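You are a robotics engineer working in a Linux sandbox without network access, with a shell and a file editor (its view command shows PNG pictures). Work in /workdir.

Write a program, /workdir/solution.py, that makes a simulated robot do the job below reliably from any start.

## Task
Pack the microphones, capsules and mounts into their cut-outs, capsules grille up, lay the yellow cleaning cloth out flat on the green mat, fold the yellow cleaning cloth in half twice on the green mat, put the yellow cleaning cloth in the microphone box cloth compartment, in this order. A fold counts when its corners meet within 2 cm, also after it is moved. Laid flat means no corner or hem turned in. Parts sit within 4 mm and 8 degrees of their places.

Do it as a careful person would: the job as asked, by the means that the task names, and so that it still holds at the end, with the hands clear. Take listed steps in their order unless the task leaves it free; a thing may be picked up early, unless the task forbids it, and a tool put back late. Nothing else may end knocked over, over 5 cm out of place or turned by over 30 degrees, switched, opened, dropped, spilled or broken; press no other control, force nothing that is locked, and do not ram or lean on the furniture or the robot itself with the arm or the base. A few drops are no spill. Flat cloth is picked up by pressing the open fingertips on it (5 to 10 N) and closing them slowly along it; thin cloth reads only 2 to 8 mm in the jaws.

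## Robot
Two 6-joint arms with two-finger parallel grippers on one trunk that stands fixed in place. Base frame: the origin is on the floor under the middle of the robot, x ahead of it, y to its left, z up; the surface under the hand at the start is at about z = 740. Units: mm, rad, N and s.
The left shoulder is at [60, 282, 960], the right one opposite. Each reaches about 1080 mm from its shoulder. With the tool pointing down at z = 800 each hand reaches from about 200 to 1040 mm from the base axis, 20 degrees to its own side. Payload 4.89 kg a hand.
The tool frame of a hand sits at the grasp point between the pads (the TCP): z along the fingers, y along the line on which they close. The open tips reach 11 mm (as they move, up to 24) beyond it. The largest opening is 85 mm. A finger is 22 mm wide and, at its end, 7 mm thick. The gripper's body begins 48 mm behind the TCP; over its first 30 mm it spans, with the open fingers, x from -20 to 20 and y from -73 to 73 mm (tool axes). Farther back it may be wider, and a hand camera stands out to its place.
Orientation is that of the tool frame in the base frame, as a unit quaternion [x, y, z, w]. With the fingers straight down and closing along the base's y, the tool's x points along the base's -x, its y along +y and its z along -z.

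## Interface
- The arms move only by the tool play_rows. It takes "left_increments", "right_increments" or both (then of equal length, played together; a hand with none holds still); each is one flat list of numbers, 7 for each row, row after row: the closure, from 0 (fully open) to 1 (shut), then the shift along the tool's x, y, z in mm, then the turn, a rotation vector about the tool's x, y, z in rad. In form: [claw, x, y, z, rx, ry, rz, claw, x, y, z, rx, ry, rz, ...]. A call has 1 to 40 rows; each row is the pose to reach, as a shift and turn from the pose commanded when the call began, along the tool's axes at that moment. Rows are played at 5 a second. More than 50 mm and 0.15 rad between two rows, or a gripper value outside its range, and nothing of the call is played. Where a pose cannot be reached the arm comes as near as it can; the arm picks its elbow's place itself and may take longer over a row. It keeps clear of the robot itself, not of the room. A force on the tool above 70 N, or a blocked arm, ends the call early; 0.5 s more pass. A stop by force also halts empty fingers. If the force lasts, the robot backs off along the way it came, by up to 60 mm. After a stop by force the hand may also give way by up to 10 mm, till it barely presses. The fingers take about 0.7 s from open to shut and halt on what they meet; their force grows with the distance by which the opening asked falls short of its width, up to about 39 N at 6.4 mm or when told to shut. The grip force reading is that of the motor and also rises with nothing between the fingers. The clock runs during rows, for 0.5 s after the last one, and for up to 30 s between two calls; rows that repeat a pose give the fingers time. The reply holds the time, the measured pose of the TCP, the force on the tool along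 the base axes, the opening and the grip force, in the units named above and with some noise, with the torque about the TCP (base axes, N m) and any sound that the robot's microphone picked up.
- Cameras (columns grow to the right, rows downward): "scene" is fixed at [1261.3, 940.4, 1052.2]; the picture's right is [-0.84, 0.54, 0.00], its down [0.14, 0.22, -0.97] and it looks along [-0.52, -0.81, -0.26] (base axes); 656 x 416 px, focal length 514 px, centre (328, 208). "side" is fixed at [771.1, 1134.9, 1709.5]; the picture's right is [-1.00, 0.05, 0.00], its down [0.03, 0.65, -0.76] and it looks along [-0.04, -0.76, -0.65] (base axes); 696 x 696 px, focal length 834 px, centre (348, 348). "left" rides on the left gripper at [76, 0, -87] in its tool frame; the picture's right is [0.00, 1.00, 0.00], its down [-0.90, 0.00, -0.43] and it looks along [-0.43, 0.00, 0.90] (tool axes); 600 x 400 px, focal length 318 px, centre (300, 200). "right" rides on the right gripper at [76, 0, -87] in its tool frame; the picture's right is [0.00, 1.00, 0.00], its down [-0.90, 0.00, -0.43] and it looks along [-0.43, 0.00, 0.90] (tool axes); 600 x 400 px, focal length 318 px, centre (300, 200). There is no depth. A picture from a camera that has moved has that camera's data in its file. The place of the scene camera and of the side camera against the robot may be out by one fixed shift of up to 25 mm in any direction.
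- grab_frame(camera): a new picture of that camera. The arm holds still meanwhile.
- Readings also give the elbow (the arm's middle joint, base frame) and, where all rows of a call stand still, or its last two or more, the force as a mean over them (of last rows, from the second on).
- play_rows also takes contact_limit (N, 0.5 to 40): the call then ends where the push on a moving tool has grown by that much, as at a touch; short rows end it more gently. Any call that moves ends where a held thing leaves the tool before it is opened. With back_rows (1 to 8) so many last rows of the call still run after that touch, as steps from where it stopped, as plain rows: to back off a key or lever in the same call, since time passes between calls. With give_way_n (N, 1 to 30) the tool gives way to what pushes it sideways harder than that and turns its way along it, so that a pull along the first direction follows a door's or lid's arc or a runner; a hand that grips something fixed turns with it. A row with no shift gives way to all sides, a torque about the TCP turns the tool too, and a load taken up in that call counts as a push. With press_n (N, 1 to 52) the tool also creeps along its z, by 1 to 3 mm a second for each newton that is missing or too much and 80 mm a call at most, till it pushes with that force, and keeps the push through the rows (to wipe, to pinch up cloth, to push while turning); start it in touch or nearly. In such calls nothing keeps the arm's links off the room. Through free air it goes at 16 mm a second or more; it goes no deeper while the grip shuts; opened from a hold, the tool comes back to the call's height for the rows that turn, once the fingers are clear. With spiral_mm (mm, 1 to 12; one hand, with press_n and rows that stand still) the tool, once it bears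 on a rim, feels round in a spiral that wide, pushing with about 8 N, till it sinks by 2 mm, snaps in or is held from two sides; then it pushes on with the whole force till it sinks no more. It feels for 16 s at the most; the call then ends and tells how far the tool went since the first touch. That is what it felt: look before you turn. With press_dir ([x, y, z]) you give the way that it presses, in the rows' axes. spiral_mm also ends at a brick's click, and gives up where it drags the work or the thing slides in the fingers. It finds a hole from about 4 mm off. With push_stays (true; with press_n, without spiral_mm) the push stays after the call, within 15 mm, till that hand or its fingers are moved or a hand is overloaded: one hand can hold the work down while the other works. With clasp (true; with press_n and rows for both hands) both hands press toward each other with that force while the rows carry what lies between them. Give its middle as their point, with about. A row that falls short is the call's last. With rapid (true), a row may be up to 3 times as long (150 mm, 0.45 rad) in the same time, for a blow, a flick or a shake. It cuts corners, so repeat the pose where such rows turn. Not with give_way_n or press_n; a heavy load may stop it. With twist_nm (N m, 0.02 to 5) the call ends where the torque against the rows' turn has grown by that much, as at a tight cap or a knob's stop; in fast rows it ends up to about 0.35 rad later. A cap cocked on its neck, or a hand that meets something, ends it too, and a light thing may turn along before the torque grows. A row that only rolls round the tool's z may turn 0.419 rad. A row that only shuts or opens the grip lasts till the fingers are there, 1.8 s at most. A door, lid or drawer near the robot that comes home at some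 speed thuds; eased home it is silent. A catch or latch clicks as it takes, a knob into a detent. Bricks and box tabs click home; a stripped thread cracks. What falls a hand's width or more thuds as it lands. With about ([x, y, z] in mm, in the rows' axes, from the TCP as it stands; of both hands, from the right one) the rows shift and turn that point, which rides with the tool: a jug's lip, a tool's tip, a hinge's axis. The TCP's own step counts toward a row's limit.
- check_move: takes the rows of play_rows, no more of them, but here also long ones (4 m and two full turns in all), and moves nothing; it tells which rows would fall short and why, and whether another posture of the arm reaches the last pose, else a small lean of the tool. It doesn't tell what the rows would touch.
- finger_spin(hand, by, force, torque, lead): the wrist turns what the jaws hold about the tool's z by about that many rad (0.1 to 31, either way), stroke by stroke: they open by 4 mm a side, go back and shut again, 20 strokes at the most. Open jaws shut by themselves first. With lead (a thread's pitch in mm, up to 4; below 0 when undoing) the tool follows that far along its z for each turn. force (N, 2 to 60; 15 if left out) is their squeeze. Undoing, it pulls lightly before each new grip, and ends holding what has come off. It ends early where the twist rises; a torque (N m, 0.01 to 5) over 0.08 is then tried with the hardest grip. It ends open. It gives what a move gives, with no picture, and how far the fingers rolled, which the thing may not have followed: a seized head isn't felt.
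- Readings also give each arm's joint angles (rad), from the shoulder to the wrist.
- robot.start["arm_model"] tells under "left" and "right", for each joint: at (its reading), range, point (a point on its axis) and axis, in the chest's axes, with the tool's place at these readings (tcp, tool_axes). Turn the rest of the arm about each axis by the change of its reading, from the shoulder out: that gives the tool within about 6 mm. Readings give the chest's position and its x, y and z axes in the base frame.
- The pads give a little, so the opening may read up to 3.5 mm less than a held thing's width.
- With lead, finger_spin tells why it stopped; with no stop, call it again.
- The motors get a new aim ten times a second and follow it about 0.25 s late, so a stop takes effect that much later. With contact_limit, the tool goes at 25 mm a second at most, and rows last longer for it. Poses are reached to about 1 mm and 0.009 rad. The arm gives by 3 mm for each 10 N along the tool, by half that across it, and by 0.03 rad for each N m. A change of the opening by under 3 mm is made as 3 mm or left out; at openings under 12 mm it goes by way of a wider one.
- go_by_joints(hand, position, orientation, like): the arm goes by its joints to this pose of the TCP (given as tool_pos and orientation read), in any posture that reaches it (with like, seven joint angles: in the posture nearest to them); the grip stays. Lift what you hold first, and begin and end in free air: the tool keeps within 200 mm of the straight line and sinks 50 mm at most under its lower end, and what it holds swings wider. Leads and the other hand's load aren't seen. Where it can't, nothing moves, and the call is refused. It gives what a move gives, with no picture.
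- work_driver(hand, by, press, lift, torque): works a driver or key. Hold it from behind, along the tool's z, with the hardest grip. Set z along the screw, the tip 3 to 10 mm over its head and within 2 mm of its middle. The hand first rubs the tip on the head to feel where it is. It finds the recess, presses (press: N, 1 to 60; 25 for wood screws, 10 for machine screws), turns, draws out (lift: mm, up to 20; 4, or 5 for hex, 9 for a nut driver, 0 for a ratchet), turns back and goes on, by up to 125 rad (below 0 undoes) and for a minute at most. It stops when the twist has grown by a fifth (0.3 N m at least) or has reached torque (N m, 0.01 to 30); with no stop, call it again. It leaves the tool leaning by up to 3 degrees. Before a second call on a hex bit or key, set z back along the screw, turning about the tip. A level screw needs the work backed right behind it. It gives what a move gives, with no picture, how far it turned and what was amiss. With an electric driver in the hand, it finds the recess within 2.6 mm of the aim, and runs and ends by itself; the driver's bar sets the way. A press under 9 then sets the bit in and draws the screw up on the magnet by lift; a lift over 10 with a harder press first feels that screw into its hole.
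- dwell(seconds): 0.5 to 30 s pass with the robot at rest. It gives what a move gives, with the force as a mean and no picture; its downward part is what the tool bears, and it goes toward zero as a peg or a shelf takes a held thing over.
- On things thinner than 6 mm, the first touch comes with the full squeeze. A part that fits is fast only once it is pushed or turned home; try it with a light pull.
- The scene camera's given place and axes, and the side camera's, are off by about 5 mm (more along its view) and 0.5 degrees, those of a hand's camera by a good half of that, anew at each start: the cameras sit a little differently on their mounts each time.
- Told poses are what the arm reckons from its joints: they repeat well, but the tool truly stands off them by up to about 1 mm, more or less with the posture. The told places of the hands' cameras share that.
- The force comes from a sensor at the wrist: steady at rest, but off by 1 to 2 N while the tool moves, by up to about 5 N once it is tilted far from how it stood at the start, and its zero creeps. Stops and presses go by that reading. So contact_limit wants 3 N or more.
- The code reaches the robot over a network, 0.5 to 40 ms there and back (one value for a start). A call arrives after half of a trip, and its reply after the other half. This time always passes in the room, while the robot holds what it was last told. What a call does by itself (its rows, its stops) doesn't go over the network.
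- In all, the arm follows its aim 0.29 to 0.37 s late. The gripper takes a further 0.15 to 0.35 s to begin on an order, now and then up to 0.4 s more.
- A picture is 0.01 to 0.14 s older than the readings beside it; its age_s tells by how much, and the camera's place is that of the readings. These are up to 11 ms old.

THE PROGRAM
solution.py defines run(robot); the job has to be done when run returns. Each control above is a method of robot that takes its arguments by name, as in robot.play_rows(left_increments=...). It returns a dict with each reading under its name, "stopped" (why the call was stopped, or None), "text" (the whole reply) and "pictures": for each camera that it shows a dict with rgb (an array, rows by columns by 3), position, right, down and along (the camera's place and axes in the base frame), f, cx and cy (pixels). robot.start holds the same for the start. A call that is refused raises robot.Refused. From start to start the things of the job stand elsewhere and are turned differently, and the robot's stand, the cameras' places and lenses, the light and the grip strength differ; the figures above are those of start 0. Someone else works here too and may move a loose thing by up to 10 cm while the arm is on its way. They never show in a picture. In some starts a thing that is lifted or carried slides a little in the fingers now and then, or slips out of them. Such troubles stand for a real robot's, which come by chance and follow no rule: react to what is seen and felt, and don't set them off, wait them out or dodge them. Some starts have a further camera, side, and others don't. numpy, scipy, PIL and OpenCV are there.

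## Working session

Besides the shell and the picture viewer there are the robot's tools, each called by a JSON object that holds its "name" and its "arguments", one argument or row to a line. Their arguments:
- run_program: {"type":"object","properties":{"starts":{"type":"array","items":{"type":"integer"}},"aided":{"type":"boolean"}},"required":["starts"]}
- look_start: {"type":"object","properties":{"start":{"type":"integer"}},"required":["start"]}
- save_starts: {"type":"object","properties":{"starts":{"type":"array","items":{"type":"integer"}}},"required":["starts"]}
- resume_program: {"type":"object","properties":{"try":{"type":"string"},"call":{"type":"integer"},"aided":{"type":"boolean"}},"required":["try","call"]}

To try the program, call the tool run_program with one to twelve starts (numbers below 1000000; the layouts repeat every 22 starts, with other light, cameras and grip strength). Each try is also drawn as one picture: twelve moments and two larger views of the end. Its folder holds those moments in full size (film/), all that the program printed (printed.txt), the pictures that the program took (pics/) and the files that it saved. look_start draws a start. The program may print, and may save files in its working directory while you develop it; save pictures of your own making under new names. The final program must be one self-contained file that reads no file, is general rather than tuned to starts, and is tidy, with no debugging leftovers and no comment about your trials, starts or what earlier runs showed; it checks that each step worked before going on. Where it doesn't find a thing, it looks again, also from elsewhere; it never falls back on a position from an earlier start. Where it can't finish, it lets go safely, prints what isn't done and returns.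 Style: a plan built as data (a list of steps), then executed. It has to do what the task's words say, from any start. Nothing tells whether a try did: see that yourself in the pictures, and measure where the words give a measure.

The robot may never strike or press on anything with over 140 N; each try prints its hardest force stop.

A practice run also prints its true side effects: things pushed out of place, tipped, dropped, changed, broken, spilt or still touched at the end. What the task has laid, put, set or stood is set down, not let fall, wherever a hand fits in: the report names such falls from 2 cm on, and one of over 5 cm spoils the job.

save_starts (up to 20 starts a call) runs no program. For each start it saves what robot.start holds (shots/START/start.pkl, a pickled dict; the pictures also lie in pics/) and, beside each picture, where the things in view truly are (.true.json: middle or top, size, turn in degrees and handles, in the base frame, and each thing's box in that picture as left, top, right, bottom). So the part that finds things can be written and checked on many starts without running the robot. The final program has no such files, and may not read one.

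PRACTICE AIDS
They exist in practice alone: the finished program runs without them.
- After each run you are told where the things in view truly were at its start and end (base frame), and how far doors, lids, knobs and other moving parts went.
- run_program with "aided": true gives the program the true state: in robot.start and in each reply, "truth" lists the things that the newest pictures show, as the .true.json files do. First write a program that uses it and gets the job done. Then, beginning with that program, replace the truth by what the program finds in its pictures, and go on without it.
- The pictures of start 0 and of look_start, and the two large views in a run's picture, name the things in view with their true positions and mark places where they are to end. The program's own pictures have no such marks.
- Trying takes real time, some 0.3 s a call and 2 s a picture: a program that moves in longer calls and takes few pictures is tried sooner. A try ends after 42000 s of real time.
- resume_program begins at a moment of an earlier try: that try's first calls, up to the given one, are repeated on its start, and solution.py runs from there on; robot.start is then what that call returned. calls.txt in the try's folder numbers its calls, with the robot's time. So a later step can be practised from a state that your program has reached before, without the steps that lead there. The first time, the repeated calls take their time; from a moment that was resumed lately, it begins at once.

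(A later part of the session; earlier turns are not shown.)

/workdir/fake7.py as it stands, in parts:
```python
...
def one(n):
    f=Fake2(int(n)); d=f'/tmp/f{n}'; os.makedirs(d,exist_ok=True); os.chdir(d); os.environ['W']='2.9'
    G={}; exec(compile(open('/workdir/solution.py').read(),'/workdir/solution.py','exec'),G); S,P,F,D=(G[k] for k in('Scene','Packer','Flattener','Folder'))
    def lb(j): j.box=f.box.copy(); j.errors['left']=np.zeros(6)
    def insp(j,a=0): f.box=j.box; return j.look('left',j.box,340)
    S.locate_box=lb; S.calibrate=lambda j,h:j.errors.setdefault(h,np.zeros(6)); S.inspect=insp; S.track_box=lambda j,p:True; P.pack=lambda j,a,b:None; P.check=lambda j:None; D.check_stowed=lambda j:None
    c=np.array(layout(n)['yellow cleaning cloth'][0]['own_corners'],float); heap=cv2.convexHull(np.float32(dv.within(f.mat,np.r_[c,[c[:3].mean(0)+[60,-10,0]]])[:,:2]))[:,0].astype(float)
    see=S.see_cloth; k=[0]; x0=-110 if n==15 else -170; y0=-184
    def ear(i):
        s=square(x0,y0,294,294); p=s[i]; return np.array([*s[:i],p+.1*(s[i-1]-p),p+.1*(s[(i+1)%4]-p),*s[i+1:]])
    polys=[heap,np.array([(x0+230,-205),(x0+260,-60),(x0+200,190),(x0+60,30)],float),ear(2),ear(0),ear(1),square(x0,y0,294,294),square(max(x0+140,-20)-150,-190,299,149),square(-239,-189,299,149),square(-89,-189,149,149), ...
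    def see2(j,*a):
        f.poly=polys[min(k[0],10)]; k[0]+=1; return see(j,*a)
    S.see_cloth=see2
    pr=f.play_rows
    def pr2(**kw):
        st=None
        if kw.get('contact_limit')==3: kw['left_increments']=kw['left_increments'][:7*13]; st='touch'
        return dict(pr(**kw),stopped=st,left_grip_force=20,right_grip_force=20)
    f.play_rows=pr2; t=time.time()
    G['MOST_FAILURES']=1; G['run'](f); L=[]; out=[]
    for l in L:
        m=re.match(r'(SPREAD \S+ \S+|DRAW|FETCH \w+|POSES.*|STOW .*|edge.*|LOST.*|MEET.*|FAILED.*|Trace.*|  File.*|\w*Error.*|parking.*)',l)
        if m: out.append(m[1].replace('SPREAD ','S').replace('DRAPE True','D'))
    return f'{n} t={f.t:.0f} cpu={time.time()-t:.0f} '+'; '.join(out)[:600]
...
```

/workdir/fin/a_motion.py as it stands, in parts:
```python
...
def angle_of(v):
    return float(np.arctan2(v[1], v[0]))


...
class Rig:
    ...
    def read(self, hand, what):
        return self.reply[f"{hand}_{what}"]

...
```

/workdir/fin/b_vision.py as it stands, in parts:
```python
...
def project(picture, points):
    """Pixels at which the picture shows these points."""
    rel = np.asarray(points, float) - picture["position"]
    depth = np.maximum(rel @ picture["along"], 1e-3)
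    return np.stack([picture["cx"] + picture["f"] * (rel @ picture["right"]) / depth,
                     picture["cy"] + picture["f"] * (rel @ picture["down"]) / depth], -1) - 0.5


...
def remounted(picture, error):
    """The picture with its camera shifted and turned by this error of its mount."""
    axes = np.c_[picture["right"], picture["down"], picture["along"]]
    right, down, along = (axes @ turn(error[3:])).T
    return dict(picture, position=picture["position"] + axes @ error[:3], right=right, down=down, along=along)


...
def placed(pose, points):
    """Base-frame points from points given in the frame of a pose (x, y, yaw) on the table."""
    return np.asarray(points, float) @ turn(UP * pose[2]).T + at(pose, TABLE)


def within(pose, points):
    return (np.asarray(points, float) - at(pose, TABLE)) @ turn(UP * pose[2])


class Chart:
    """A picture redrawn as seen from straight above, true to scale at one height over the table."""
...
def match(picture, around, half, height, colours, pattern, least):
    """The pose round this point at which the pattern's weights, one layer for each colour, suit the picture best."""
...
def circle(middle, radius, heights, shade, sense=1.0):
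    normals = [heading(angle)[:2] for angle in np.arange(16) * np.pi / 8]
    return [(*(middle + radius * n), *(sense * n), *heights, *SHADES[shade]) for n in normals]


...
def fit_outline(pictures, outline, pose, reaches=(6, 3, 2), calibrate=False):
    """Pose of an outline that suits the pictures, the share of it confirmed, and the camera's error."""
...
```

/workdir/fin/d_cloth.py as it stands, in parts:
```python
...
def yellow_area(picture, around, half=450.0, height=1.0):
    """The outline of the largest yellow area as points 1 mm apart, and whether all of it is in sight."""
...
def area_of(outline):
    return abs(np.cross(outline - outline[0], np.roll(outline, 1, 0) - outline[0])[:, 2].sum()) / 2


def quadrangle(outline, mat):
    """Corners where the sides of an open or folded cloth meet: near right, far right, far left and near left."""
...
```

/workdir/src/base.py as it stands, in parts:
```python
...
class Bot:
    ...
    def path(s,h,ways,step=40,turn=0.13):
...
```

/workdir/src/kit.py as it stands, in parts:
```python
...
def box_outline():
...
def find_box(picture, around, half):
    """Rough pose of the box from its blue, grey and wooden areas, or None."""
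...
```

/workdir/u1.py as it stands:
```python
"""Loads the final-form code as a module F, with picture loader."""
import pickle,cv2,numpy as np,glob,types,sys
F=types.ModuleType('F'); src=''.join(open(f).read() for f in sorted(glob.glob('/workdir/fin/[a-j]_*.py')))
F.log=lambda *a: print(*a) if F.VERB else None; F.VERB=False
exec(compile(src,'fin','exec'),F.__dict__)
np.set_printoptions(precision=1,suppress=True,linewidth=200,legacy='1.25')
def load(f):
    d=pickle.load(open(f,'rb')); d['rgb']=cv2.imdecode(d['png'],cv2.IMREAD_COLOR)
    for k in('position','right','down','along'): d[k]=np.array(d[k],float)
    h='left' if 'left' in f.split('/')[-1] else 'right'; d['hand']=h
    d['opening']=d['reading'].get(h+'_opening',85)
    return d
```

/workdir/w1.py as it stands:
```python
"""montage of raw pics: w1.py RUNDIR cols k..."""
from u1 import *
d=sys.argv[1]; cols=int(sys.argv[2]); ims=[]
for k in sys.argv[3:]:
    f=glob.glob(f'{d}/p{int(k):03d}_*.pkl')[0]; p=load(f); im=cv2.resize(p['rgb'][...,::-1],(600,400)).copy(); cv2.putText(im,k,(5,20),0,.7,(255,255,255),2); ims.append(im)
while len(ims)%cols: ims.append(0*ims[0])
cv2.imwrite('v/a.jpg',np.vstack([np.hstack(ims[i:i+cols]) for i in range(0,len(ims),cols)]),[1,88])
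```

```bash
cd /workdir && cat > y1.py <<'E'
"""Re-derives calibration, mat and outlines from a final run's pictures -> /tmp/y_<start>.pkl"""
from u1 import *
import json,os
from multiprocessing import Pool
BOX={3302:(745,128,-112),3303:(755,47,-127),3305:(740,8,158),3306:(678,146,35),3308:(722,-9,-123),3309:(711,95,-84),3311:(742,89,92),3313:(672,49,48),3316:(693,41,42),3318:(706,7,-137),3320:(693,-89,36),3321:(704,50,-168)}
MAT={3302:350,3303:350,3305:279,3306:279,3308:279,3309:350,3311:350,3313:350,3316:279,3318:350,3320:209,3321:279}
def pic(f):
    d=json.load(open(f[:-4]+'.json'))
    for k in('position','right','down','along'): d[k]=np.array(d[k],float)
    d['rgb']=cv2.imread(f)[...,::-1].copy(); d['k']=int(os.path.basename(f).split('_')[0]); return d
def one(s):
    ps=[pic(f) for f in sorted(glob.glob(f'runs/049_start{s}/pics/*_left.png'))]
    low=[p['position'][2]<1010 for p in ps]
    i=next(i for i in range(len(ps)) if all(low[i:i+5]) and abs(ps[i]['right']@ps[i+2]['right'])<.3 and abs(ps[i+4]['right']@ps[i+2]['right'])<.3)
    rough=F.find_box(ps[i-1],np.array(BOX[s][:2]),150)
    box,share,_=F.fit_outline([ps[i-1]],F.box_outline(set()),rough,(8,4,2))
    box,share,err=F.fit_outline(ps[i:i+5],F.box_outline(set()),box,(14,7,3,2),True)
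    mat=np.array([845.,MAT[s],-np.pi/4]); out=[]
    for p in ps[i+5:]:
        h=p['position'][2]-740
        if h>480 and p['k']>140:
            p=F.remounted(p,err); o,whole=F.yellow_area(p,F.placed(mat,[0,0,0]))
            if o is not None and whole: out.append((p['k'],o,{k:v for k,v in p.items() if k!='rgb'}))
    pickle.dump(dict(err=err,mat=mat,out=out,share=share),open(f'/tmp/y_{s}.pkl','wb')); return s,round(share,2),err[:3],len(out)
if __name__=='__main__':
    with Pool(2) as P:
        for r in P.imap(one,BOX): print(r)
E
OMP_NUM_THREADS=1 python3 y1.py
cat > y2.py <<'E'
from u1 import *
for s in sys.argv[1:]:
    d=pickle.load(open(f'/tmp/y_{s}.pkl','rb')); print(s); L=[]
    for k,o,p in d['out']:
        a=F.area_of(o)/292**2
        if a<.9: L.append(f'{k}:{a:.2f}'); continue
        q=F.quadrangle(o,d['mat']); tips=np.array([o[(o@c.out).argmax()] for c in q]); pts=F.within(d['mat'],[c.point for c in q])[:,:2]
        if L: print('  ',*L); L=[]
        print(f'   {k} a{a:.3f} s{np.linalg.norm(tips-np.roll(tips,1,0),axis=1).min():.0f} g',*[f'{c.gap:.0f}' for c in q],'ang %.2f'%max(abs(c.angle-np.pi/2) for c in q),'' if (abs(pts)<np.add(F.MAT_HALF,8)).all() and pts[:2,1].mean()<-155 else 'OFF')
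E
python3 y2.py 3302 3303 3305 3308 3309 3311 3316
```

```text
(3302, 0.93, array([ 1.4, -0.3,  0.5]), 23)
(3303, 0.92, array([-2. , -0.6, -4.3]), 24)
(3305, 0.97, array([-0.2, -1.4,  0.9]), 38)
(3306, 0.96, array([ 0.6, -0.7, -2.8]), 8)
(3308, 0.95, array([ 2.3, -1.9,  3. ]), 37)
(3309, 0.97, array([ 0.1, -2.4, -0.7]), 29)
(3311, 0.98, array([-4.8,  0.3, -5.8]), 27)
(3313, 0.98, array([-0.4, -2. ,  0. ]), 8)
(3316, 0.98, array([1.1, 0.3, 0.7]), 36)
(3318, 0.96, array([ 0.1,  0.6, -3.3]), 13)
(3320, 0.98, array([-2.9,  1. ,  1. ]), 19)
(3321, 0.94, array([ 1.7, -0.3, -6.1]), 15)
3302
   203:0.29 205:0.29 216:0.48 235:0.64
   250 a0.918 s223 g 7 6 9 3 ang 0.25 OFF
   265 a0.968 s240 g 4 3 3 14 ang 0.19 
   279 a1.009 s273 g 6 2 -1 23 ang 0.03 
   293 a1.027 s272 g 19 2 5 4 ang 0.02 
   307 a1.034 s279 g 20 3 17 4 ang 0.01 
   322 a0.954 s262 g -3 1 1 12 ang 0.12 
   336 a0.917 s265 g 11 0 9 3 ang 0.02 
   350 a0.901 s257 g 12 1 13 4 ang 0.05 
   366:0.35 380:0.56
   403 a0.980 s256 g 10 -0 25 2 ang 0.06 OFF
   417 a0.998 s282 g 6 4 2 10 ang 0.02 
   431 a0.986 s256 g 10 -0 15 10 ang 0.07 OFF
   444 a0.979 s258 g 10 12 -1 20 ang 0.08 
   458 a1.010 s277 g 6 11 -1 20 ang 0.05 OFF
   472 a1.019 s284 g 18 2 2 2 ang 0.02 
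   485 a0.995 s278 g 18 5 -1 3 ang 0.03 
   499 a0.975 s261 g 3 13 17 8 ang 0.19 
   513 a1.025 s285 g 5 3 3 5 ang 0.02 
3303
   194:0.30 196:0.30 207:0.70
   222 a0.941 s265 g -0 -3 19 6 ang 0.08 
   237:0.33 258:0.40 279:0.32 298:0.77 322:0.82 336:0.87
   354 a1.019 s273 g 5 5 12 5 ang 0.03 
   370:0.35 390:0.37 406:0.37 424:0.43 438:0.57
   451 a0.937 s248 g 8 14 5 16 ang 0.15 
   469 a0.983 s256 g 10 6 24 6 ang 0.11 
   486:0.37 500:0.83 518:0.79
   531 a0.994 s267 g 8 6 8 -0 ang 0.08 
   554 a1.008 s273 g 6 1 6 6 ang 0.05 OFF
   568 a1.011 s287 g -1 5 4 6 ang 0.03 
3305
   182:0.26 185:0.26 196:0.56 198:0.56 214:0.73 235:0.81 249:0.81
   264 a0.936 s229 g 10 6 -1 15 ang 0.24 
   277:0.89
   292 a1.009 s285 g 4 5 3 7 ang 0.04 
   307:0.32 323:0.31 342:0.32 356:0.67
   370 a1.001 s278 g 8 3 1 3 ang 0.08 
   384 a0.983 s277 g 11 7 -0 4 ang 0.12 
   398 a1.020 s286 g 5 3 3 5 ang 0.03 OFF
   414 a0.997 s276 g 4 7 -3 7 ang 0.11 
   428:0.30 451:0.77 466:0.75 482:0.79
   496 a0.945 s271 g 5 -0 -2 2 ang 0.05 
   510 a1.006 s283 g 3 -2 4 6 ang 0.04 
   523:0.53 537:0.52
   550 a0.917 s247 g 5 12 10 3 ang 0.04 
   564 a0.932 s248 g 2 -0 -1 4 ang 0.14 
   578 a1.010 s277 g 6 2 10 7 ang 0.03 
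   591 a0.981 s274 g -1 -4 3 12 ang 0.06 
   605 a0.981 s282 g 7 5 0 5 ang 0.05 
   618 a0.974 s263 g 9 18 -6 2 ang 0.09 OFF
   632 a1.007 s274 g 2 4 11 5 ang 0.06 
   645 a0.965 s269 g 3 -2 3 13 ang 0.01 
   659 a0.951 s267 g 13 3 -10 2 ang 0.01 
   672 a0.929 s270 g 12 -3 -1 3 ang 0.03 
   686 a0.953 s276 g 9 15 -5 -3 ang 0.08 OFF
   699 a1.005 s284 g 3 3 8 4 ang 0.05 
3308
   190:0.32 192:0.32 203:0.51 218:0.73 234:0.80 249:0.73 263:0.80 283:0.72 298:0.72 312:0.81
   326 a0.914 s238 g 21 4 0 12 ang 0.15 
   346 a0.954 s220 g 6 15 21 21 ang 0.15 OFF
   360 a1.010 s272 g 15 6 7 7 ang 0.05 
   374 a0.990 s266 g 17 -1 12 8 ang 0.12 
   388 a1.000 s276 g 6 4 -1 12 ang 0.01 OFF
   402 a1.005 s270 g 12 5 2 12 ang 0.08 
   415 a1.025 s280 g 13 4 7 5 ang 0.03 
   429 a1.030 s277 g 3 8 6 11 ang 0.02 
   443 a1.019 s277 g 10 7 10 7 ang 0.03 
   457 a0.991 s250 g 12 6 11 8 ang 0.11 
   470 a1.018 s273 g 7 0 4 14 ang 0.03 
   484 a1.023 s276 g 11 6 1 7 ang 0.05 
   498 a1.032 s276 g 13 5 1 7 ang 0.01 
   511 a1.003 s277 g 9 11 0 5 ang 0.03 OFF
   525:0.31 541:0.40 543:0.40 556:0.65 572:0.72
   591 a0.995 s271 g 4 9 1 9 ang 0.03 
   604 a1.007 s279 g 8 -3 8 5 ang 0.02 
   618 a1.021 s276 g 10 -1 8 5 ang 0.02 
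   631 a1.026 s281 g 4 6 -0 14 ang 0.03 
   645 a1.022 s282 g 12 2 8 4 ang 0.03 
   658 a1.016 s280 g 14 1 4 4 ang 0.06 
   672 a0.981 s271 g 10 12 -4 7 ang 0.09 OFF
   685 a1.017 s283 g 8 10 -3 9 ang 0.05 
3309
   187:0.31 190:0.31 201:0.49 220:0.53
   240 a0.915 s247 g 12 9 7 1 ang 0.04 
   254 a0.998 s276 g 8 15 7 6 ang 0.02 
   269 a1.005 s272 g 7 4 14 8 ang 0.09 
   287 a1.010 s280 g 7 9 5 10 ang 0.05 
   304:0.43 321:0.26 336:0.29 355:0.39 369:0.65 383:0.71
   397 a0.988 s269 g 6 9 11 1 ang 0.07 
   410 a1.002 s281 g 4 4 2 14 ang 0.04 
   424 a1.015 s283 g 10 2 5 7 ang 0.06 
   440:0.30 463:0.62
   477 a0.942 s267 g 11 9 7 11 ang 0.12 
   495 a1.004 s276 g 14 -0 5 7 ang 0.08 
   518 a0.979 s244 g 18 23 18 7 ang 0.05 
   536 a0.995 s270 g 8 2 10 10 ang 0.05 
   549 a0.996 s276 g 7 -2 6 11 ang 0.07 
   567 a1.014 s284 g 7 1 -0 14 ang 0.03 
   580 a1.018 s283 g 12 1 2 4 ang 0.02 
   594 a0.998 s262 g 13 12 9 6 ang 0.09 
   612 a0.993 s270 g 6 3 10 7 ang 0.06 
   625 a1.021 s285 g 6 3 3 10 ang 0.04 
3311
   286:0.26 288:0.26 298:0.48 313:0.48 331:0.41 341:0.74
   357 a0.990 s257 g 10 12 2 8 ang 0.07 
   372:0.31 386:0.76
   400 a1.023 s279 g 8 12 2 4 ang 0.03 
   414 a1.027 s263 g 4 4 13 6 ang 0.04 
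   428 a0.993 s268 g 6 3 3 8 ang 0.05 
   443:0.34 461:0.63
   475 a0.918 s244 g 8 15 2 18 ang 0.11 
   487:0.90 500:0.85
   514 a1.002 s276 g 11 1 12 6 ang 0.06 
   537 a0.995 s280 g 5 7 -1 13 ang 0.03 
   551 a1.025 s283 g 14 3 4 4 ang 0.02 
   564 a1.016 s274 g 14 6 9 6 ang 0.05 
   578 a0.962 s254 g 5 15 6 12 ang 0.23 
   591 a1.010 s284 g 8 2 4 3 ang 0.02 
   605:0.53 619:0.50
   632 a0.986 s277 g 8 9 9 -1 ang 0.02 
   646 a1.020 s282 g 4 3 4 8 ang 0.04 
3316
   167:0.28 169:0.29 184:0.50 199:0.83
   214 a1.021 s282 g 5 2 10 4 ang 0.04 
   229 a1.014 s282 g 4 2 2 13 ang 0.03 
   244 a1.030 s284 g 13 2 3 5 ang 0.05 
   263:0.41 280:0.36 296:0.65 320:0.56 341:0.52 357:0.60
   371 a0.979 s268 g 9 19 3 10 ang 0.05 
   385 a1.001 s273 g 11 -0 18 6 ang 0.04 
   399 a1.004 s275 g 6 2 3 18 ang 0.03 
   413 a1.018 s279 g 16 1 10 5 ang 0.05 
   427 a1.028 s283 g 16 -2 7 5 ang 0.04 
   440 a1.024 s280 g 5 3 1 12 ang 0.01 
   454 a1.022 s275 g 11 -0 4 4 ang 0.03 
   468 a1.031 s281 g 12 1 4 5 ang 0.02 
   481 a1.030 s281 g 3 8 3 8 ang 0.01 
   495 a1.008 s268 g 9 5 5 4 ang 0.08 
   509 a1.024 s275 g 9 1 9 6 ang 0.05 
   532 a1.012 s275 g 6 12 5 12 ang 0.05 
   549 a1.007 s274 g 13 2 8 7 ang 0.05 
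   563 a1.010 s279 g 14 6 6 6 ang 0.06 
   577 a1.011 s270 g 4 9 8 15 ang 0.03 
   590 a1.025 s274 g 12 1 11 9 ang 0.02 
```

```bash
cd /workdir && for d in runs/048_*; do echo $d; grep -E "PEEK|EDGE|STOW |POSES|'stowed'" $d/log.txt | tail -6 | cut -c1-230; done
```

```text
runs/048_start2288
POSES [0.27, 0.21]
STOW -4 180 -0.5
EDGE [(3.1, 14.6), (4.0, 15.5)]
PEEK gripped 62 [[-236.0, -46.0, 22.0], [-238.0, -44.0, 25.0], [-240.0, -46.0, 28.0], [-234.0, -54.0, 20.0]] sp 13.0 [[-220.0, -55.0, 7.0], [-219.0, -178.0, 7.0]] [3.1, 4.0]
PEEK laid 63 [[-101.0, -280.0, 41.0], [-103.0, -277.0, 45.0], [-104.0, -280.0, 47.0], [-101.0, -289.0, 39.0]] sp 13.0 [[-91.0, -290.0, 22.0], [-100.0, -412.0, 22.0]] [3.1, 3.7]
STAGE {'name': 'stowed', 'pic': 64, 't': 670.4, 'true': [[-115.0, -276.0, 9.0], [-117.0, -273.0, 10.0], [-119.0, -275.0, 12.0], [-115.0, -283.0, 9.0]], 'open': 0.26, 'top': 25.0, 'spread': 10.0, 'spread3': 10.0}
runs/048_start2289
POSES [0.23, 0.52]
STOW 91 0 0.5
EDGE [(11.3, 44.7), (3.9, 14.6)]
PEEK gripped 64 [[-234.0, -46.0, 15.0], [-240.0, -46.0, 21.0], [-237.0, -47.0, 30.0], [-229.0, -49.0, 10.0]] sp 22.0 [[-220.0, -52.0, 7.0], [-222.0, -171.0, 7.0]] [11.3, 3.9]
PEEK laid 65 [[68.0, -416.0, 38.0], [65.0, -420.0, 45.0], [65.0, -417.0, 46.0], [73.0, -409.0, 28.0]] sp 21.0 [[70.0, -405.0, 22.0], [188.0, -402.0, 22.0]] [3.5, 3.9]
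STAGE {'name': 'stowed', 'pic': 66, 't': 751.8, 'true': [[71.0, -435.0, 10.0], [65.0, -427.0, 9.0], [68.0, -430.0, 18.0], [79.0, -438.0, 9.0]], 'open': 0.26, 'top': 28.0, 'spread': 17.0, 'spread3': 17.0}
runs/048_start2291
runs/048_start2292
POSES [0.18, 0.34]
STOW 92 0 0.5
EDGE [(2.4, 43.2), (3.6, 16.3)]
PEEK gripped 59 [[-240.0, -46.0, 28.0], [-231.0, -62.0, 18.0], [-237.0, -62.0, 25.0], [-238.0, -49.0, 26.0]] sp 21.0 [[-218.0, -59.0, 7.0], [-220.0, -177.0, 7.0]] [2.4, 3.6]
PEEK laid 60 [[-6.0, -417.0, 47.0], [12.0, -411.0, 36.0], [12.0, -415.0, 44.0], [-1.0, -417.0, 45.0]] sp 22.0 [[7.0, -403.0, 22.0], [125.0, -400.0, 22.0]] [2.4, 3.6]
STAGE {'name': 'stowed', 'pic': 61, 't': 521.4, 'true': [[-11.0, -431.0, 9.0], [9.0, -426.0, 9.0], [6.0, -429.0, 10.0], [-8.0, -431.0, 9.0]], 'open': 0.27, 'top': 22.0, 'spread': 20.0, 'spread3': 20.0}
runs/048_start2294
POSES [0.26, 0.45]
EDGE [(2.1, 17.1), (6.6, 23.0)]
PEEK gripped 55 [[-229.0, -46.0, 17.0], [-225.0, -55.0, 12.0], [61.0, -45.0, 1.0], [55.0, -43.0, 3.0]] sp 291.0 [[-218.0, -55.0, 7.0], [-220.0, -177.0, 7.0]] [2.1, 6.6]
PEEK laid 56 [[-80.0, -46.0, 137.0], [-81.0, -53.0, 133.0], [61.0, -45.0, 1.0], [55.0, -43.0, 3.0]] sp 196.0 [[-80.0, -53.0, 125.0], [-85.0, -177.0, 120.0]] [2.1, 7.3]
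PEEK gripped 58 [[-80.0, -46.0, 137.0], [-81.0, -53.0, 133.0], [61.0, -45.0, 1.0], [55.0, -43.0, 3.0]] sp 196.0 [[-80.0, -53.0, 125.0], [-85.0, -177.0, 120.0]] [2.1, 7.3]
PEEK laid 59 [[52.0, -44.0, 23.0], [50.0, -52.0, 20.0], [61.0, -45.0, 1.0], [56.0, -44.0, 5.0]] sp 24.0 [[47.0, -52.0, 10.0], [38.0, -178.0, 13.0]] [2.4, 7.3]
runs/048_start2295
POSES [0.18, 0.31]
STOW -4 0 0.5
EDGE [(3.2, 24.7), (4.1, 20.1)]
PEEK gripped 62 [[-236.0, -45.0, 26.0], [-231.0, -48.0, 20.0], [-232.0, -43.0, 21.0], [-235.0, -47.0, 24.0]] sp 8.0 [[-217.0, -55.0, 7.0], [-219.0, -173.0, 7.0]] [3.2, 4.1]
PEEK laid 63 [[-104.0, -424.0, 46.0], [-102.0, -426.0, 39.0], [-102.0, -421.0, 40.0], [-104.0, -424.0, 44.0]] sp 8.0 [[-92.0, -434.0, 22.0], [-100.0, -551.0, 22.0]] [3.2, 4.1]
STAGE {'name': 'stowed', 'pic': 64, 't': 657.1, 'true': [[-116.0, -419.0, 18.0], [-118.0, -424.0, 11.0], [-115.0, -418.0, 12.0], [-118.0, -419.0, 12.0]], 'open': 0.26, 'top': 26.0, 'spread': 6.0, 'spread3': 8.0}
runs/048_start2298
POSES [0.17, 0.38]
STOW 92 180 0.5
EDGE [(2.9, 28.7), (3.9, 12.9)]
PEEK gripped 69 [[-237.0, -55.0, 24.0], [-234.0, -49.0, 23.0], [-217.0, -69.0, 6.0], [-236.0, -70.0, 24.0]] sp 32.0 [[-218.0, -61.0, 7.0], [-220.0, -180.0, 7.0]] [2.9, 3.9]
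PEEK laid 70 [[-104.0, -424.0, 44.0], [-112.0, -421.0, 41.0], [-89.0, -409.0, 20.0], [-89.0, -422.0, 43.0]] sp 34.0 [[-100.0, -411.0, 22.0], [19.0, -407.0, 22.0]] [2.9, 3.9]
STAGE {'name': 'stowed', 'pic': 71, 't': 776.6, 'true': [[-107.0, -442.0, 9.0], [-115.0, -436.0, 16.0], [-89.0, -442.0, 9.0], [-91.0, -443.0, 12.0]], 'open': 0.27, 'top': 23.0, 'spread': 26.0, 'spread3': 27.0}
runs/048_start2300
POSES [0.23, 0.52]
STOW 95 0 0.5
EDGE [(2.6, 22.5), (11.2, 23.0)]
PEEK gripped 71 [[-227.0, -45.0, 14.0], [-228.0, -40.0, 16.0], [-228.0, -41.0, 17.0], [-223.0, -47.0, 10.0]] sp 11.0 [[-219.0, -55.0, 7.0], [-221.0, -172.0, 7.0]] [2.6, 11.2]
PEEK laid 72 [[3.0, -425.0, 31.0], [-5.0, -426.0, 32.0], [-3.0, -426.0, 33.0], [5.0, -422.0, 25.0]] sp 12.0 [[12.0, -419.0, 22.0], [129.0, -409.0, 22.0]] [2.6, 3.3]
STAGE {'name': 'stowed', 'pic': 73, 't': 1153.4, 'true': [[5.0, -432.0, 10.0], [-2.0, -432.0, 9.0], [-0.0, -432.0, 13.0], [5.0, -430.0, 9.0]], 'open': 0.27, 'top': 26.0, 'spread': 8.0, 'spread3': 8.0}
runs/048_start2302
POSES [0.17, 0.38]
STOW 89 0 0.5
EDGE [(3.2, 18.1), (4.8, 18.1)]
PEEK gripped 65 [[-235.0, -48.0, 22.0], [-237.0, -43.0, 25.0], [-237.0, -49.0, 26.0], [-232.0, -47.0, 19.0]] sp 9.0 [[-218.0, -55.0, 7.0], [-220.0, -172.0, 7.0]] [3.2, 4.8]
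PEEK laid 66 [[9.0, -414.0, 42.0], [3.0, -414.0, 45.0], [9.0, -414.0, 46.0], [9.0, -412.0, 38.0]] sp 9.0 [[14.0, -402.0, 22.0], [132.0, -403.0, 22.0]] [3.2, 3.9]
STAGE {'name': 'stowed', 'pic': 67, 't': 799.1, 'true': [[6.0, -425.0, 13.0], [0.0, -425.0, 13.0], [6.0, -425.0, 16.0], [6.0, -422.0, 9.0]], 'open': 0.26, 'top': 26.0, 'spread': 6.0, 'spread3': 8.0}
runs/048_start2305
POSES [0.27, 0.21]
STOW -4 180 -0.5
EDGE [(2.4, 26.2), (4.1, 22.1)]
PEEK gripped 69 [[-238.0, -51.0, 25.0], [-239.0, -53.0, -18.0], [-231.0, -53.0, 17.0], [-238.0, -44.0, 25.0]] sp 44.0 [[-220.0, -54.0, 7.0], [-219.0, -176.0, 7.0]] [2.4, 4.1]
PEEK laid 70 [[-105.0, -289.0, 44.0], [-48.0, -402.0, 8.0], [-101.0, -289.0, 34.0], [-105.0, -280.0, 44.0]] sp 139.0 [[-94.0, -292.0, 22.0], [-103.0, -413.0, 22.0]] [2.4, 3.5]
STAGE {'name': 'stowed', 'pic': 71, 't': 937.4, 'true': [[-116.0, -285.0, 17.0], [-47.0, -402.0, 9.0], [-114.0, -285.0, 9.0], [-117.0, -280.0, 9.0]], 'open': 0.26, 'top': 23.0, 'spread': 141.0, 'spread3': 141.0}
runs/048_start2307
POSES [0.2, 0.52]
STOW 92 180 0.5
EDGE [(3.1, 19.7), (4.1, 24.1)]
PEEK gripped 63 [[-233.0, -51.0, 20.0], [-236.0, -43.0, 23.0], [-234.0, -47.0, 23.0], [-231.0, -50.0, 18.0]] sp 10.0 [[-217.0, -53.0, 7.0], [-220.0, -174.0, 7.0]] [3.1, 4.1]
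PEEK laid 64 [[-61.0, -420.0, 39.0], [-71.0, -421.0, 41.0], [-67.0, -420.0, 41.0], [-61.0, -419.0, 36.0]] sp 11.0 [[-58.0, -409.0, 22.0], [63.0, -405.0, 22.0]] [3.1, 3.7]
STAGE {'name': 'stowed', 'pic': 65, 't': 609.7, 'true': [[-61.0, -434.0, 10.0], [-69.0, -435.0, 9.0], [-66.0, -434.0, 14.0], [-61.0, -433.0, 9.0]], 'open': 0.27, 'top': 22.0, 'spread': 8.0, 'spread3': 8.0}
runs/048_start2308
```

```bash
cd /workdir && cat > y3.py <<'E'
from u1 import *
ims=[]
for s,k in [(2305,69),(2288,62),(2289,64),(2292,59),(2295,62),(2298,69),(2300,71),(2302,65),(2307,63)]:
    p=load(glob.glob(f'runs/048_start{s}/p{k:03d}_*.pkl')[0]); im=p['rgb'][...,::-1].copy()
    c=np.array([t for t in p['truth'] if t['name']=='yellow cleaning cloth'][0]['own_corners'],float)
    for q in F.project(p,c): cv2.circle(im,tuple(int(round(v)) for v in q),2,(0,0,255),-1)
    cv2.putText(im,f'{s}',(5,20),0,.7,(255,255,255),2); ims.append(im)
cv2.imwrite('v/a.jpg',np.vstack([np.hstack(ims[i:i+3]) for i in range(0,9,3)]),[1,88])
E
python3 y3.py; python3 w1.py runs/048_start2305 3 64 65 66 67 68 70 && cp v/a.jpg v/b.jpg && python3 y3.py; grep -B12 -A8 "PEEK gripped 69" runs/048_start2305/log.txt | cut -c1-220
```

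```text
  #363 pic p068 left [[646, 413, 732], [653, 398, 713], [644, 405, 717], [652, 412, 723]] 0.24 752.0
track [ 0.3 -0.8] 0.0 0.65
POSES [0.27, 0.21]
STOW -4 180 -0.5
  #364 t=908.3 n=21 l [630.0, 421.2, 741.1] F[-1.5, 4.2, -0.1] o70.7 g0.1 r [539.0, 329.1, 737.5] F[-0.8, -1.5, -2.9] o69.1 g0.1
  #365 t=910.0 n=5 l [658.6, 393.1, 741.0] F[-2.1, 3.5, -0.1] o70.7 g0.1 r [567.2, 300.8, 737.8] F[-1.0, -1.4, -3.3] o69.1 g0.0
  #366 t=912.8 n=11 l [641.6, 412.9, 763.3] F[-1.6, 3.3, 0.4] o9.7 g8.1 r [548.1, 318.2, 760.0] F[-0.3, -2.1, -3.2] o7.6 g0.9
  #367 t=918.5 n=1 l [641.6, 412.8, 763.7] F[-1.7, 3.6, 1.9] o2.7 g9.5 r [548.5, 318.2, 763.2] F[-0.1, -3.2, 2.6] o4.1 g22.7
  #368 t=920.0 n=1 l [641.5, 412.7, 762.8] F[-1.8, 3.7, 0.3] o7.6 g0.0
  #369 t=921.2 n=1 l [641.4, 412.7, 763.4] F[-1.3, 3.3, 1.9] o2.4 g26.2
EDGE [(2.4, 26.2), (4.1, 22.1)]
  #370 pic p069 left [[639, 410, 765], [637, 410, 722], [643, 404, 757], [644, 416, 765]] 0.25 766.0
PEEK gripped 69 [[-238.0, -51.0, 25.0], [-239.0, -53.0, -18.0], [-231.0, -53.0, 17.0], [-238.0, -44.0, 25.0]] sp 44.0 [[-220.0, -54.0, 7.0], [-219.0, -176.0, 7.0]] [2.4, 4.1]
  #371 t=929.6 n=38 l [568.0, 151.6, 782.2] F[-1.6, 1.5, 0.1] o2.4 g26.9 r [466.5, 64.8, 779.5] F[-0.1, -1.9, -0.8] o3.5 g22.2
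  #372 pic p070 left [[565, 148, 784], [525, 28, 748], [568, 145, 774], [571, 154, 784]] 0.24 785.0
PEEK laid 70 [[-105.0, -289.0, 44.0], [-48.0, -402.0, 8.0], [-101.0, -289.0, 34.0], [-105.0, -280.0, 44.0]] sp 139.0 [[-94.0, -292.0, 22.0], [-103.0, -413.0, 22.0]] [2.4, 3.5]
  #373 t=932.7 n=12 l [558.5, 161.9, 851.4] F[-1.9, 1.6, -1.0] o36.5 g0.0 r [457.6, 75.0, 848.5] F[-0.1, -0.8, -2.9] o36.5 g0.2
  #374 t=933.8 n=2 l [592.7, 222.4, 881.8] F[-1.8, 1.5, -0.6] o36.5 g0.0 r [423.0, 14.9, 878.7] F[0.1, -1.0, -2.5] o36.5 g0.0
  #375 t=937.4 n=15 l [516.0, 2.4, 1021.0] F[-0.3, -0.5, -0.8] o85.3 g0.0 r [400.3, -377.9, 1061.3] F[0.2, 0.4, -0.9] o84.8 g0.1
  #376 pic p071 left [[560, 159, 757], [526, 27, 749], [561, 157, 749], [563, 163, 749]] 0.26 763.0
track [0.  0.1] -0.07 0.67
```

View /workdir/v/a.jpg

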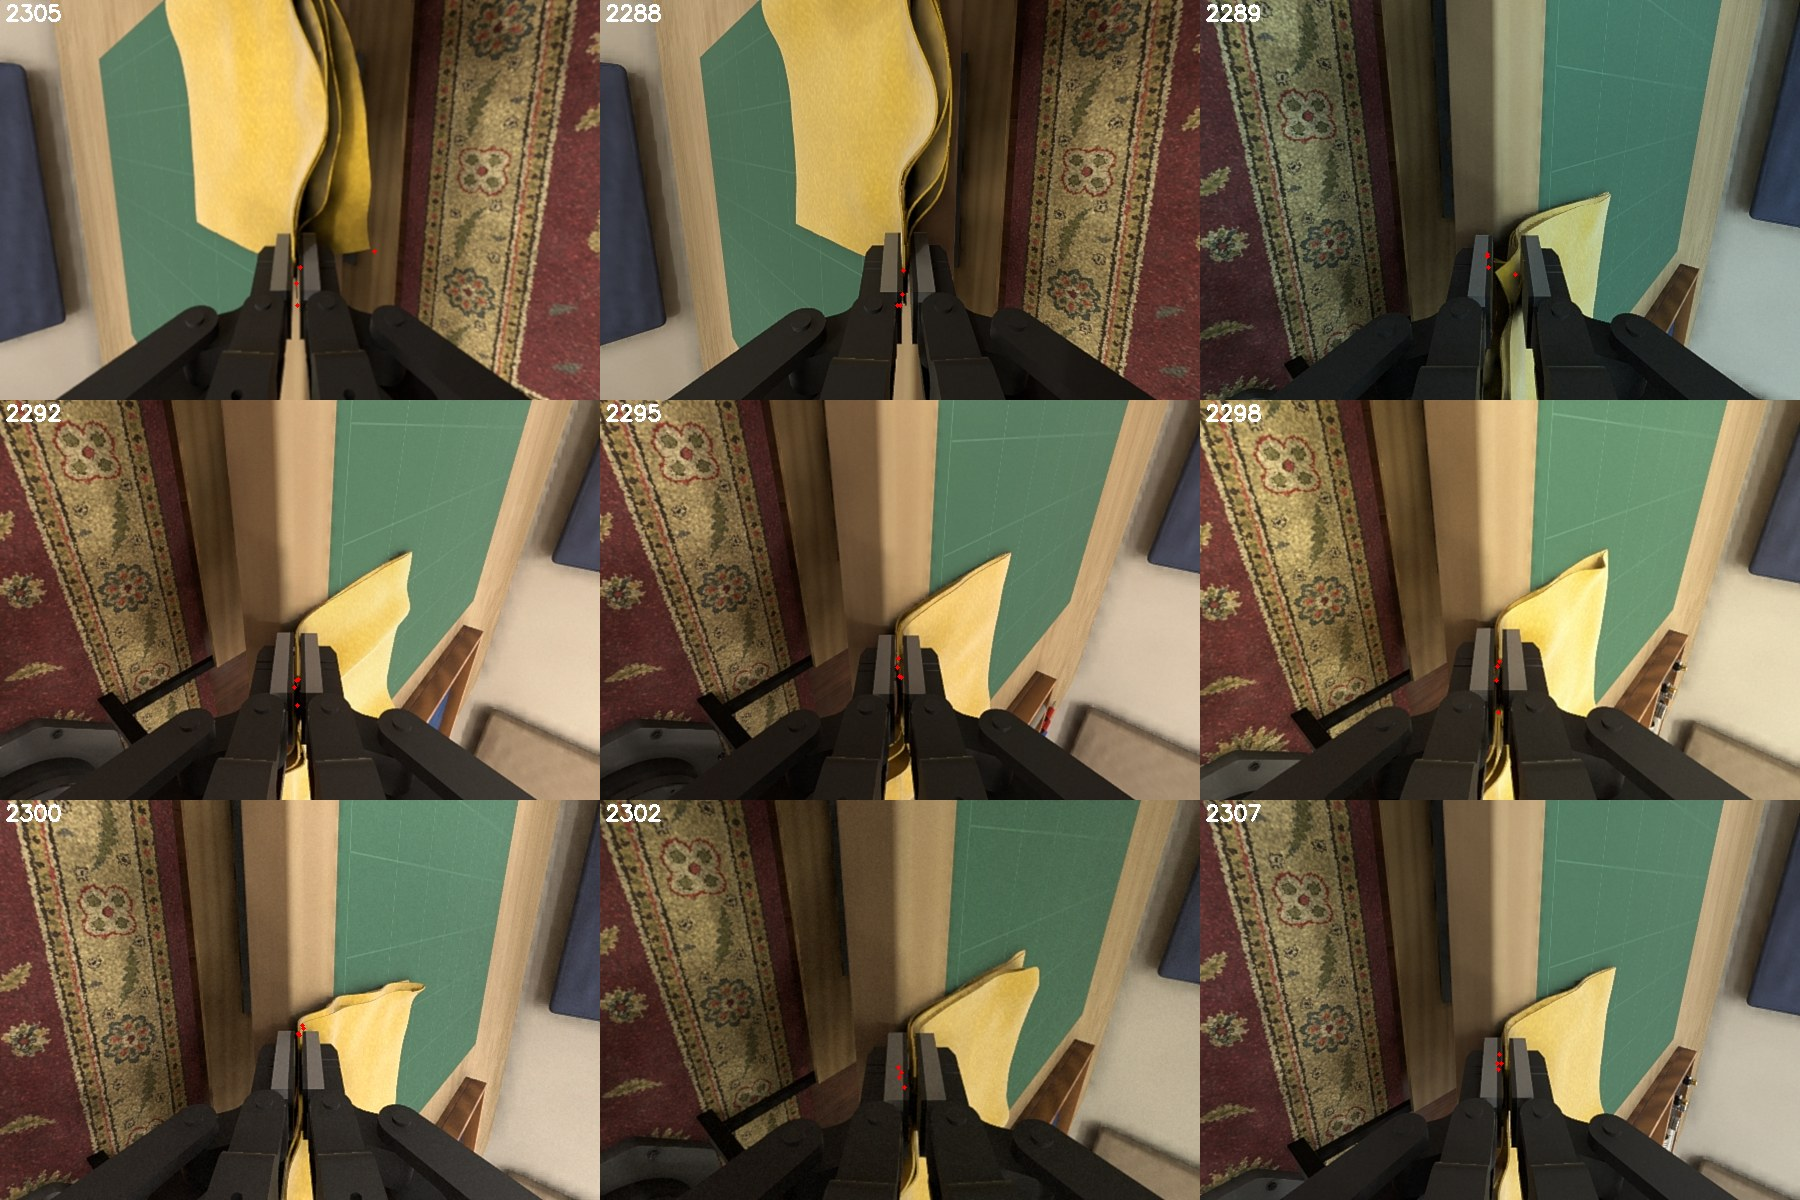

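```bash
cd /workdir && cat > y4.py <<'E'
from u1 import *
import re
for d in sorted(glob.glob('runs/04[5-8]_*')):
    try: L=open(d+'/log.txt').read().split('\n')
    except OSError: continue
    mat=None; last=None; edge=-214
    for l in L:
        if l.startswith('mat '): mat=np.array([float(x) for x in re.findall(r'-?\d+\.?\d*',l)[:3]]); mat[2]=-np.pi/4 if abs(mat[2]+.8)<.1 else mat[2]
        if l.startswith('edge ') and 'None' not in l: edge=float(l.split()[1])
        m=re.match(r'\s+#\d+ pic p(\d+) \w+ (\[\[.*\]\])',l)
        if m: last=np.array(eval(m[2]),float)
        if l.startswith('EDGE') and last is not None and mat is not None:
            c=F.within(mat,last)-[-214,0,0]; c=c[c[:,0]<20]
            print(d[5:],'edge',edge,[tuple(int(v) for v in p) for p in c.round()],l[5:])
E
python3 y4.py
cat > y5.py <<'E'
from u1 import *
from y1 import pic
s=sys.argv[1]; d=pickle.load(open(f'/tmp/y_{s}.pkl','rb')); cols=[]
for k,o,p in d['out']:
    if not int(sys.argv[2])<=k<=int(sys.argv[3]) or F.area_of(o)<.9*292**2: continue
    P=F.remounted(pic(f'runs/049_start{s}/pics/{k:03d}_left.png'),d['err']); q=F.quadrangle(o,d['mat']); col=[]
    for c in q:
        ch=F.Chart(P,np.r_[(c.point-22*c.out)[:2],F.angle_of(c.out)+3*np.pi/4],36.,1.,.5); im=np.uint8(np.clip((ch.rgb[...,::-1]-30)*1.25,0,255)).copy(); cv2.putText(im,f'{k} {c.gap:.0f}',(60,138),0,.5,(0,0,0),1); col.append(im)
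    cols.append(np.vstack(col))
cv2.imwrite(sys.argv[4],np.hstack(cols))
E
python3 y5.py 3316 413 577 v/c1.png; python3 y5.py 3308 388 511 v/c2.png; python3 -c "
import cv2,numpy as np
a,b=cv2.imread('v/c1.png'),cv2.imread('v/c2.png'); w=max(a.shape[1],b.shape[1])
cv2.imwrite('v/a.jpg',np.vstack([np.pad(i,((0,8),(0,w-i.shape[1]),(0,0))) for i in(a,b)]),[1,92])"
```

```text
045_start2267 edge -215.0 [(-19, -43, -11), (-22, -41, 1)] [(2.1, 29.0), (10.5, 40.4)]
045_start2267 edge -215.0 [] [(11.5, 44.1), (9.4, 43.4)]
045_start2269 edge -214.0 [(-24, -45, -4), (-14, -44, -6)] [(2.4, 20.7), (2.0, 17.2)]
045_start2269 edge -214.0 [] [(12.1, 34.7), (3.3, 34.2)]
045_start2274 edge -214.0 [(-17, -42, 4), (-15, -41, -7)] [(1.9, 29.8), (1.9, 18.1)]
045_start2274 edge -214.0 [] [(5.3, 29.9), (2.5, 29.7)]
045_start2275 edge -214.0 [(-13, -42, -13), (-14, -44, -14)] [(2.7, 24.9), (2.0, 17.9)]
045_start2275 edge -214.0 [] [(13.3, 19.5), (9.5, 30.6)]
045_start2276 edge -214.0 [(-23, -42, -5), (-16, -45, -14)] [(2.3, 20.2), (2.1, 26.3)]
045_start2276 edge -214.0 [] [(3.1, 30.3), (11.1, 32.5)]
045_start2277 edge -214.0 [(-22, -38, -2), (-13, -42, -1)] [(2.0, 14.5), (2.4, 21.6)]
045_start2277 edge -214.0 [] [(10.0, 32.8), (2.8, 22.5)]
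045_start2282 edge -214.0 [(-15, -48, 9), (-17, -49, -9)] [(2.0, 22.2), (2.9, 13.6)]
045_start2282 edge -214.0 [] [(4.4, 21.9), (2.9, 16.0)]
045_start2283 edge -214.0 [(-23, -40, -4), (-11, -48, -13)] [(1.9, 29.1), (1.9, 13.8)]
045_start2283 edge -214.0 [] [(9.3, 29.6), (2.9, 20.2)]
045_start2286 edge -214.0 [(-13, -43, -3), (-19, -45, -6)] [(2.0, 31.4), (2.0, 17.0)]
048_start2288 edge -214.0 [(-19, -43, -4), (-24, -47, -9)] [(2.5, 12.6), (2.5, 19.7)]
048_start2288 edge -214.0 [(-19, -46, -22), (-25, -41, -16), (-27, -44, -16), (-18, -53, -22)] [(3.1, 14.6), (4.0, 15.5)]
048_start2289 edge -215.0 [(-21, -48, 6), (-20, -48, -9)] [(2.0, 32.0), (1.6, 29.5)]
048_start2289 edge -215.0 [(-17, -45, -26), (-13, -40, -20), (-20, -42, -17), (-7, -47, -29)] [(11.3, 44.7), (3.9, 14.6)]
048_start2292 edge -214.0 [(-24, -39, -8), (-19, -40, -1)] [(2.0, 27.8), (2.0, 26.7)]
048_start2292 edge -214.0 [(-29, -43, -12), (-18, -56, -9), (-26, -57, -11), (-28, -48, -11)] [(2.4, 43.2), (3.6, 16.3)]
048_start2294 edge -213.0 [(-19, -43, -4), (-16, -52, -4)] [(2.1, 17.1), (6.6, 23.0)]
048_start2295 edge -213.0 [(-22, -45, -3), (-15, -41, 6)] [(2.4, 15.3), (2.4, 13.8)]
048_start2295 edge -213.0 [(-27, -42, -12), (-20, -48, -20), (-22, -42, -15), (-24, -44, -17)] [(3.2, 24.7), (4.1, 20.1)]
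048_start2298 edge -214.0 [(-18, -42, 0), (-22, -46, -7)] [(2.1, 39.9), (2.1, 39.2)]
048_start2298 edge -214.0 [(-24, -49, -17), (-25, -44, -3), (-17, -63, -24), (-21, -63, -23)] [(2.9, 28.7), (3.9, 12.9)]
048_start2300 edge -214.0 [(-17, -44, 10), (-24, -46, -6)] [(2.0, 22.4), (9.9, 22.8)]
048_start2300 edge -214.0 [(-15, -45, -23), (-17, -41, -20), (-21, -41, -11), (-8, -45, -26)] [(2.6, 22.5), (11.2, 23.0)]
048_start2302 edge -214.0 [(-23, -48, 1), (-24, -51, -4)] [(2.1, 23.8), (2.1, 18.0)]
048_start2302 edge -214.0 [(-19, -45, -17), (-22, -40, -14), (-22, -42, -10), (-13, -45, -19)] [(3.2, 18.1), (4.8, 18.1)]
048_start2305 edge -214.0 [(-19, -50, -11), (-20, -43, 3)] [(1.9, 27.0), (2.4, 12.4)]
048_start2305 edge -214.0 [(-21, -44, -8), (-5, -49, -27), (-17, -51, -23), (-16, -40, -17)] [(2.4, 26.2), (4.1, 22.1)]
048_start2307 edge -213.0 [(-21, -43, 0), (-20, -48, -11)] [(2.0, 20.1), (2.0, 20.1)]
048_start2307 edge -213.0 [(-23, -50, -12), (-23, -41, -14), (-24, -44, -7), (-17, -48, -16)] [(3.1, 19.7), (4.1, 24.1)]
```

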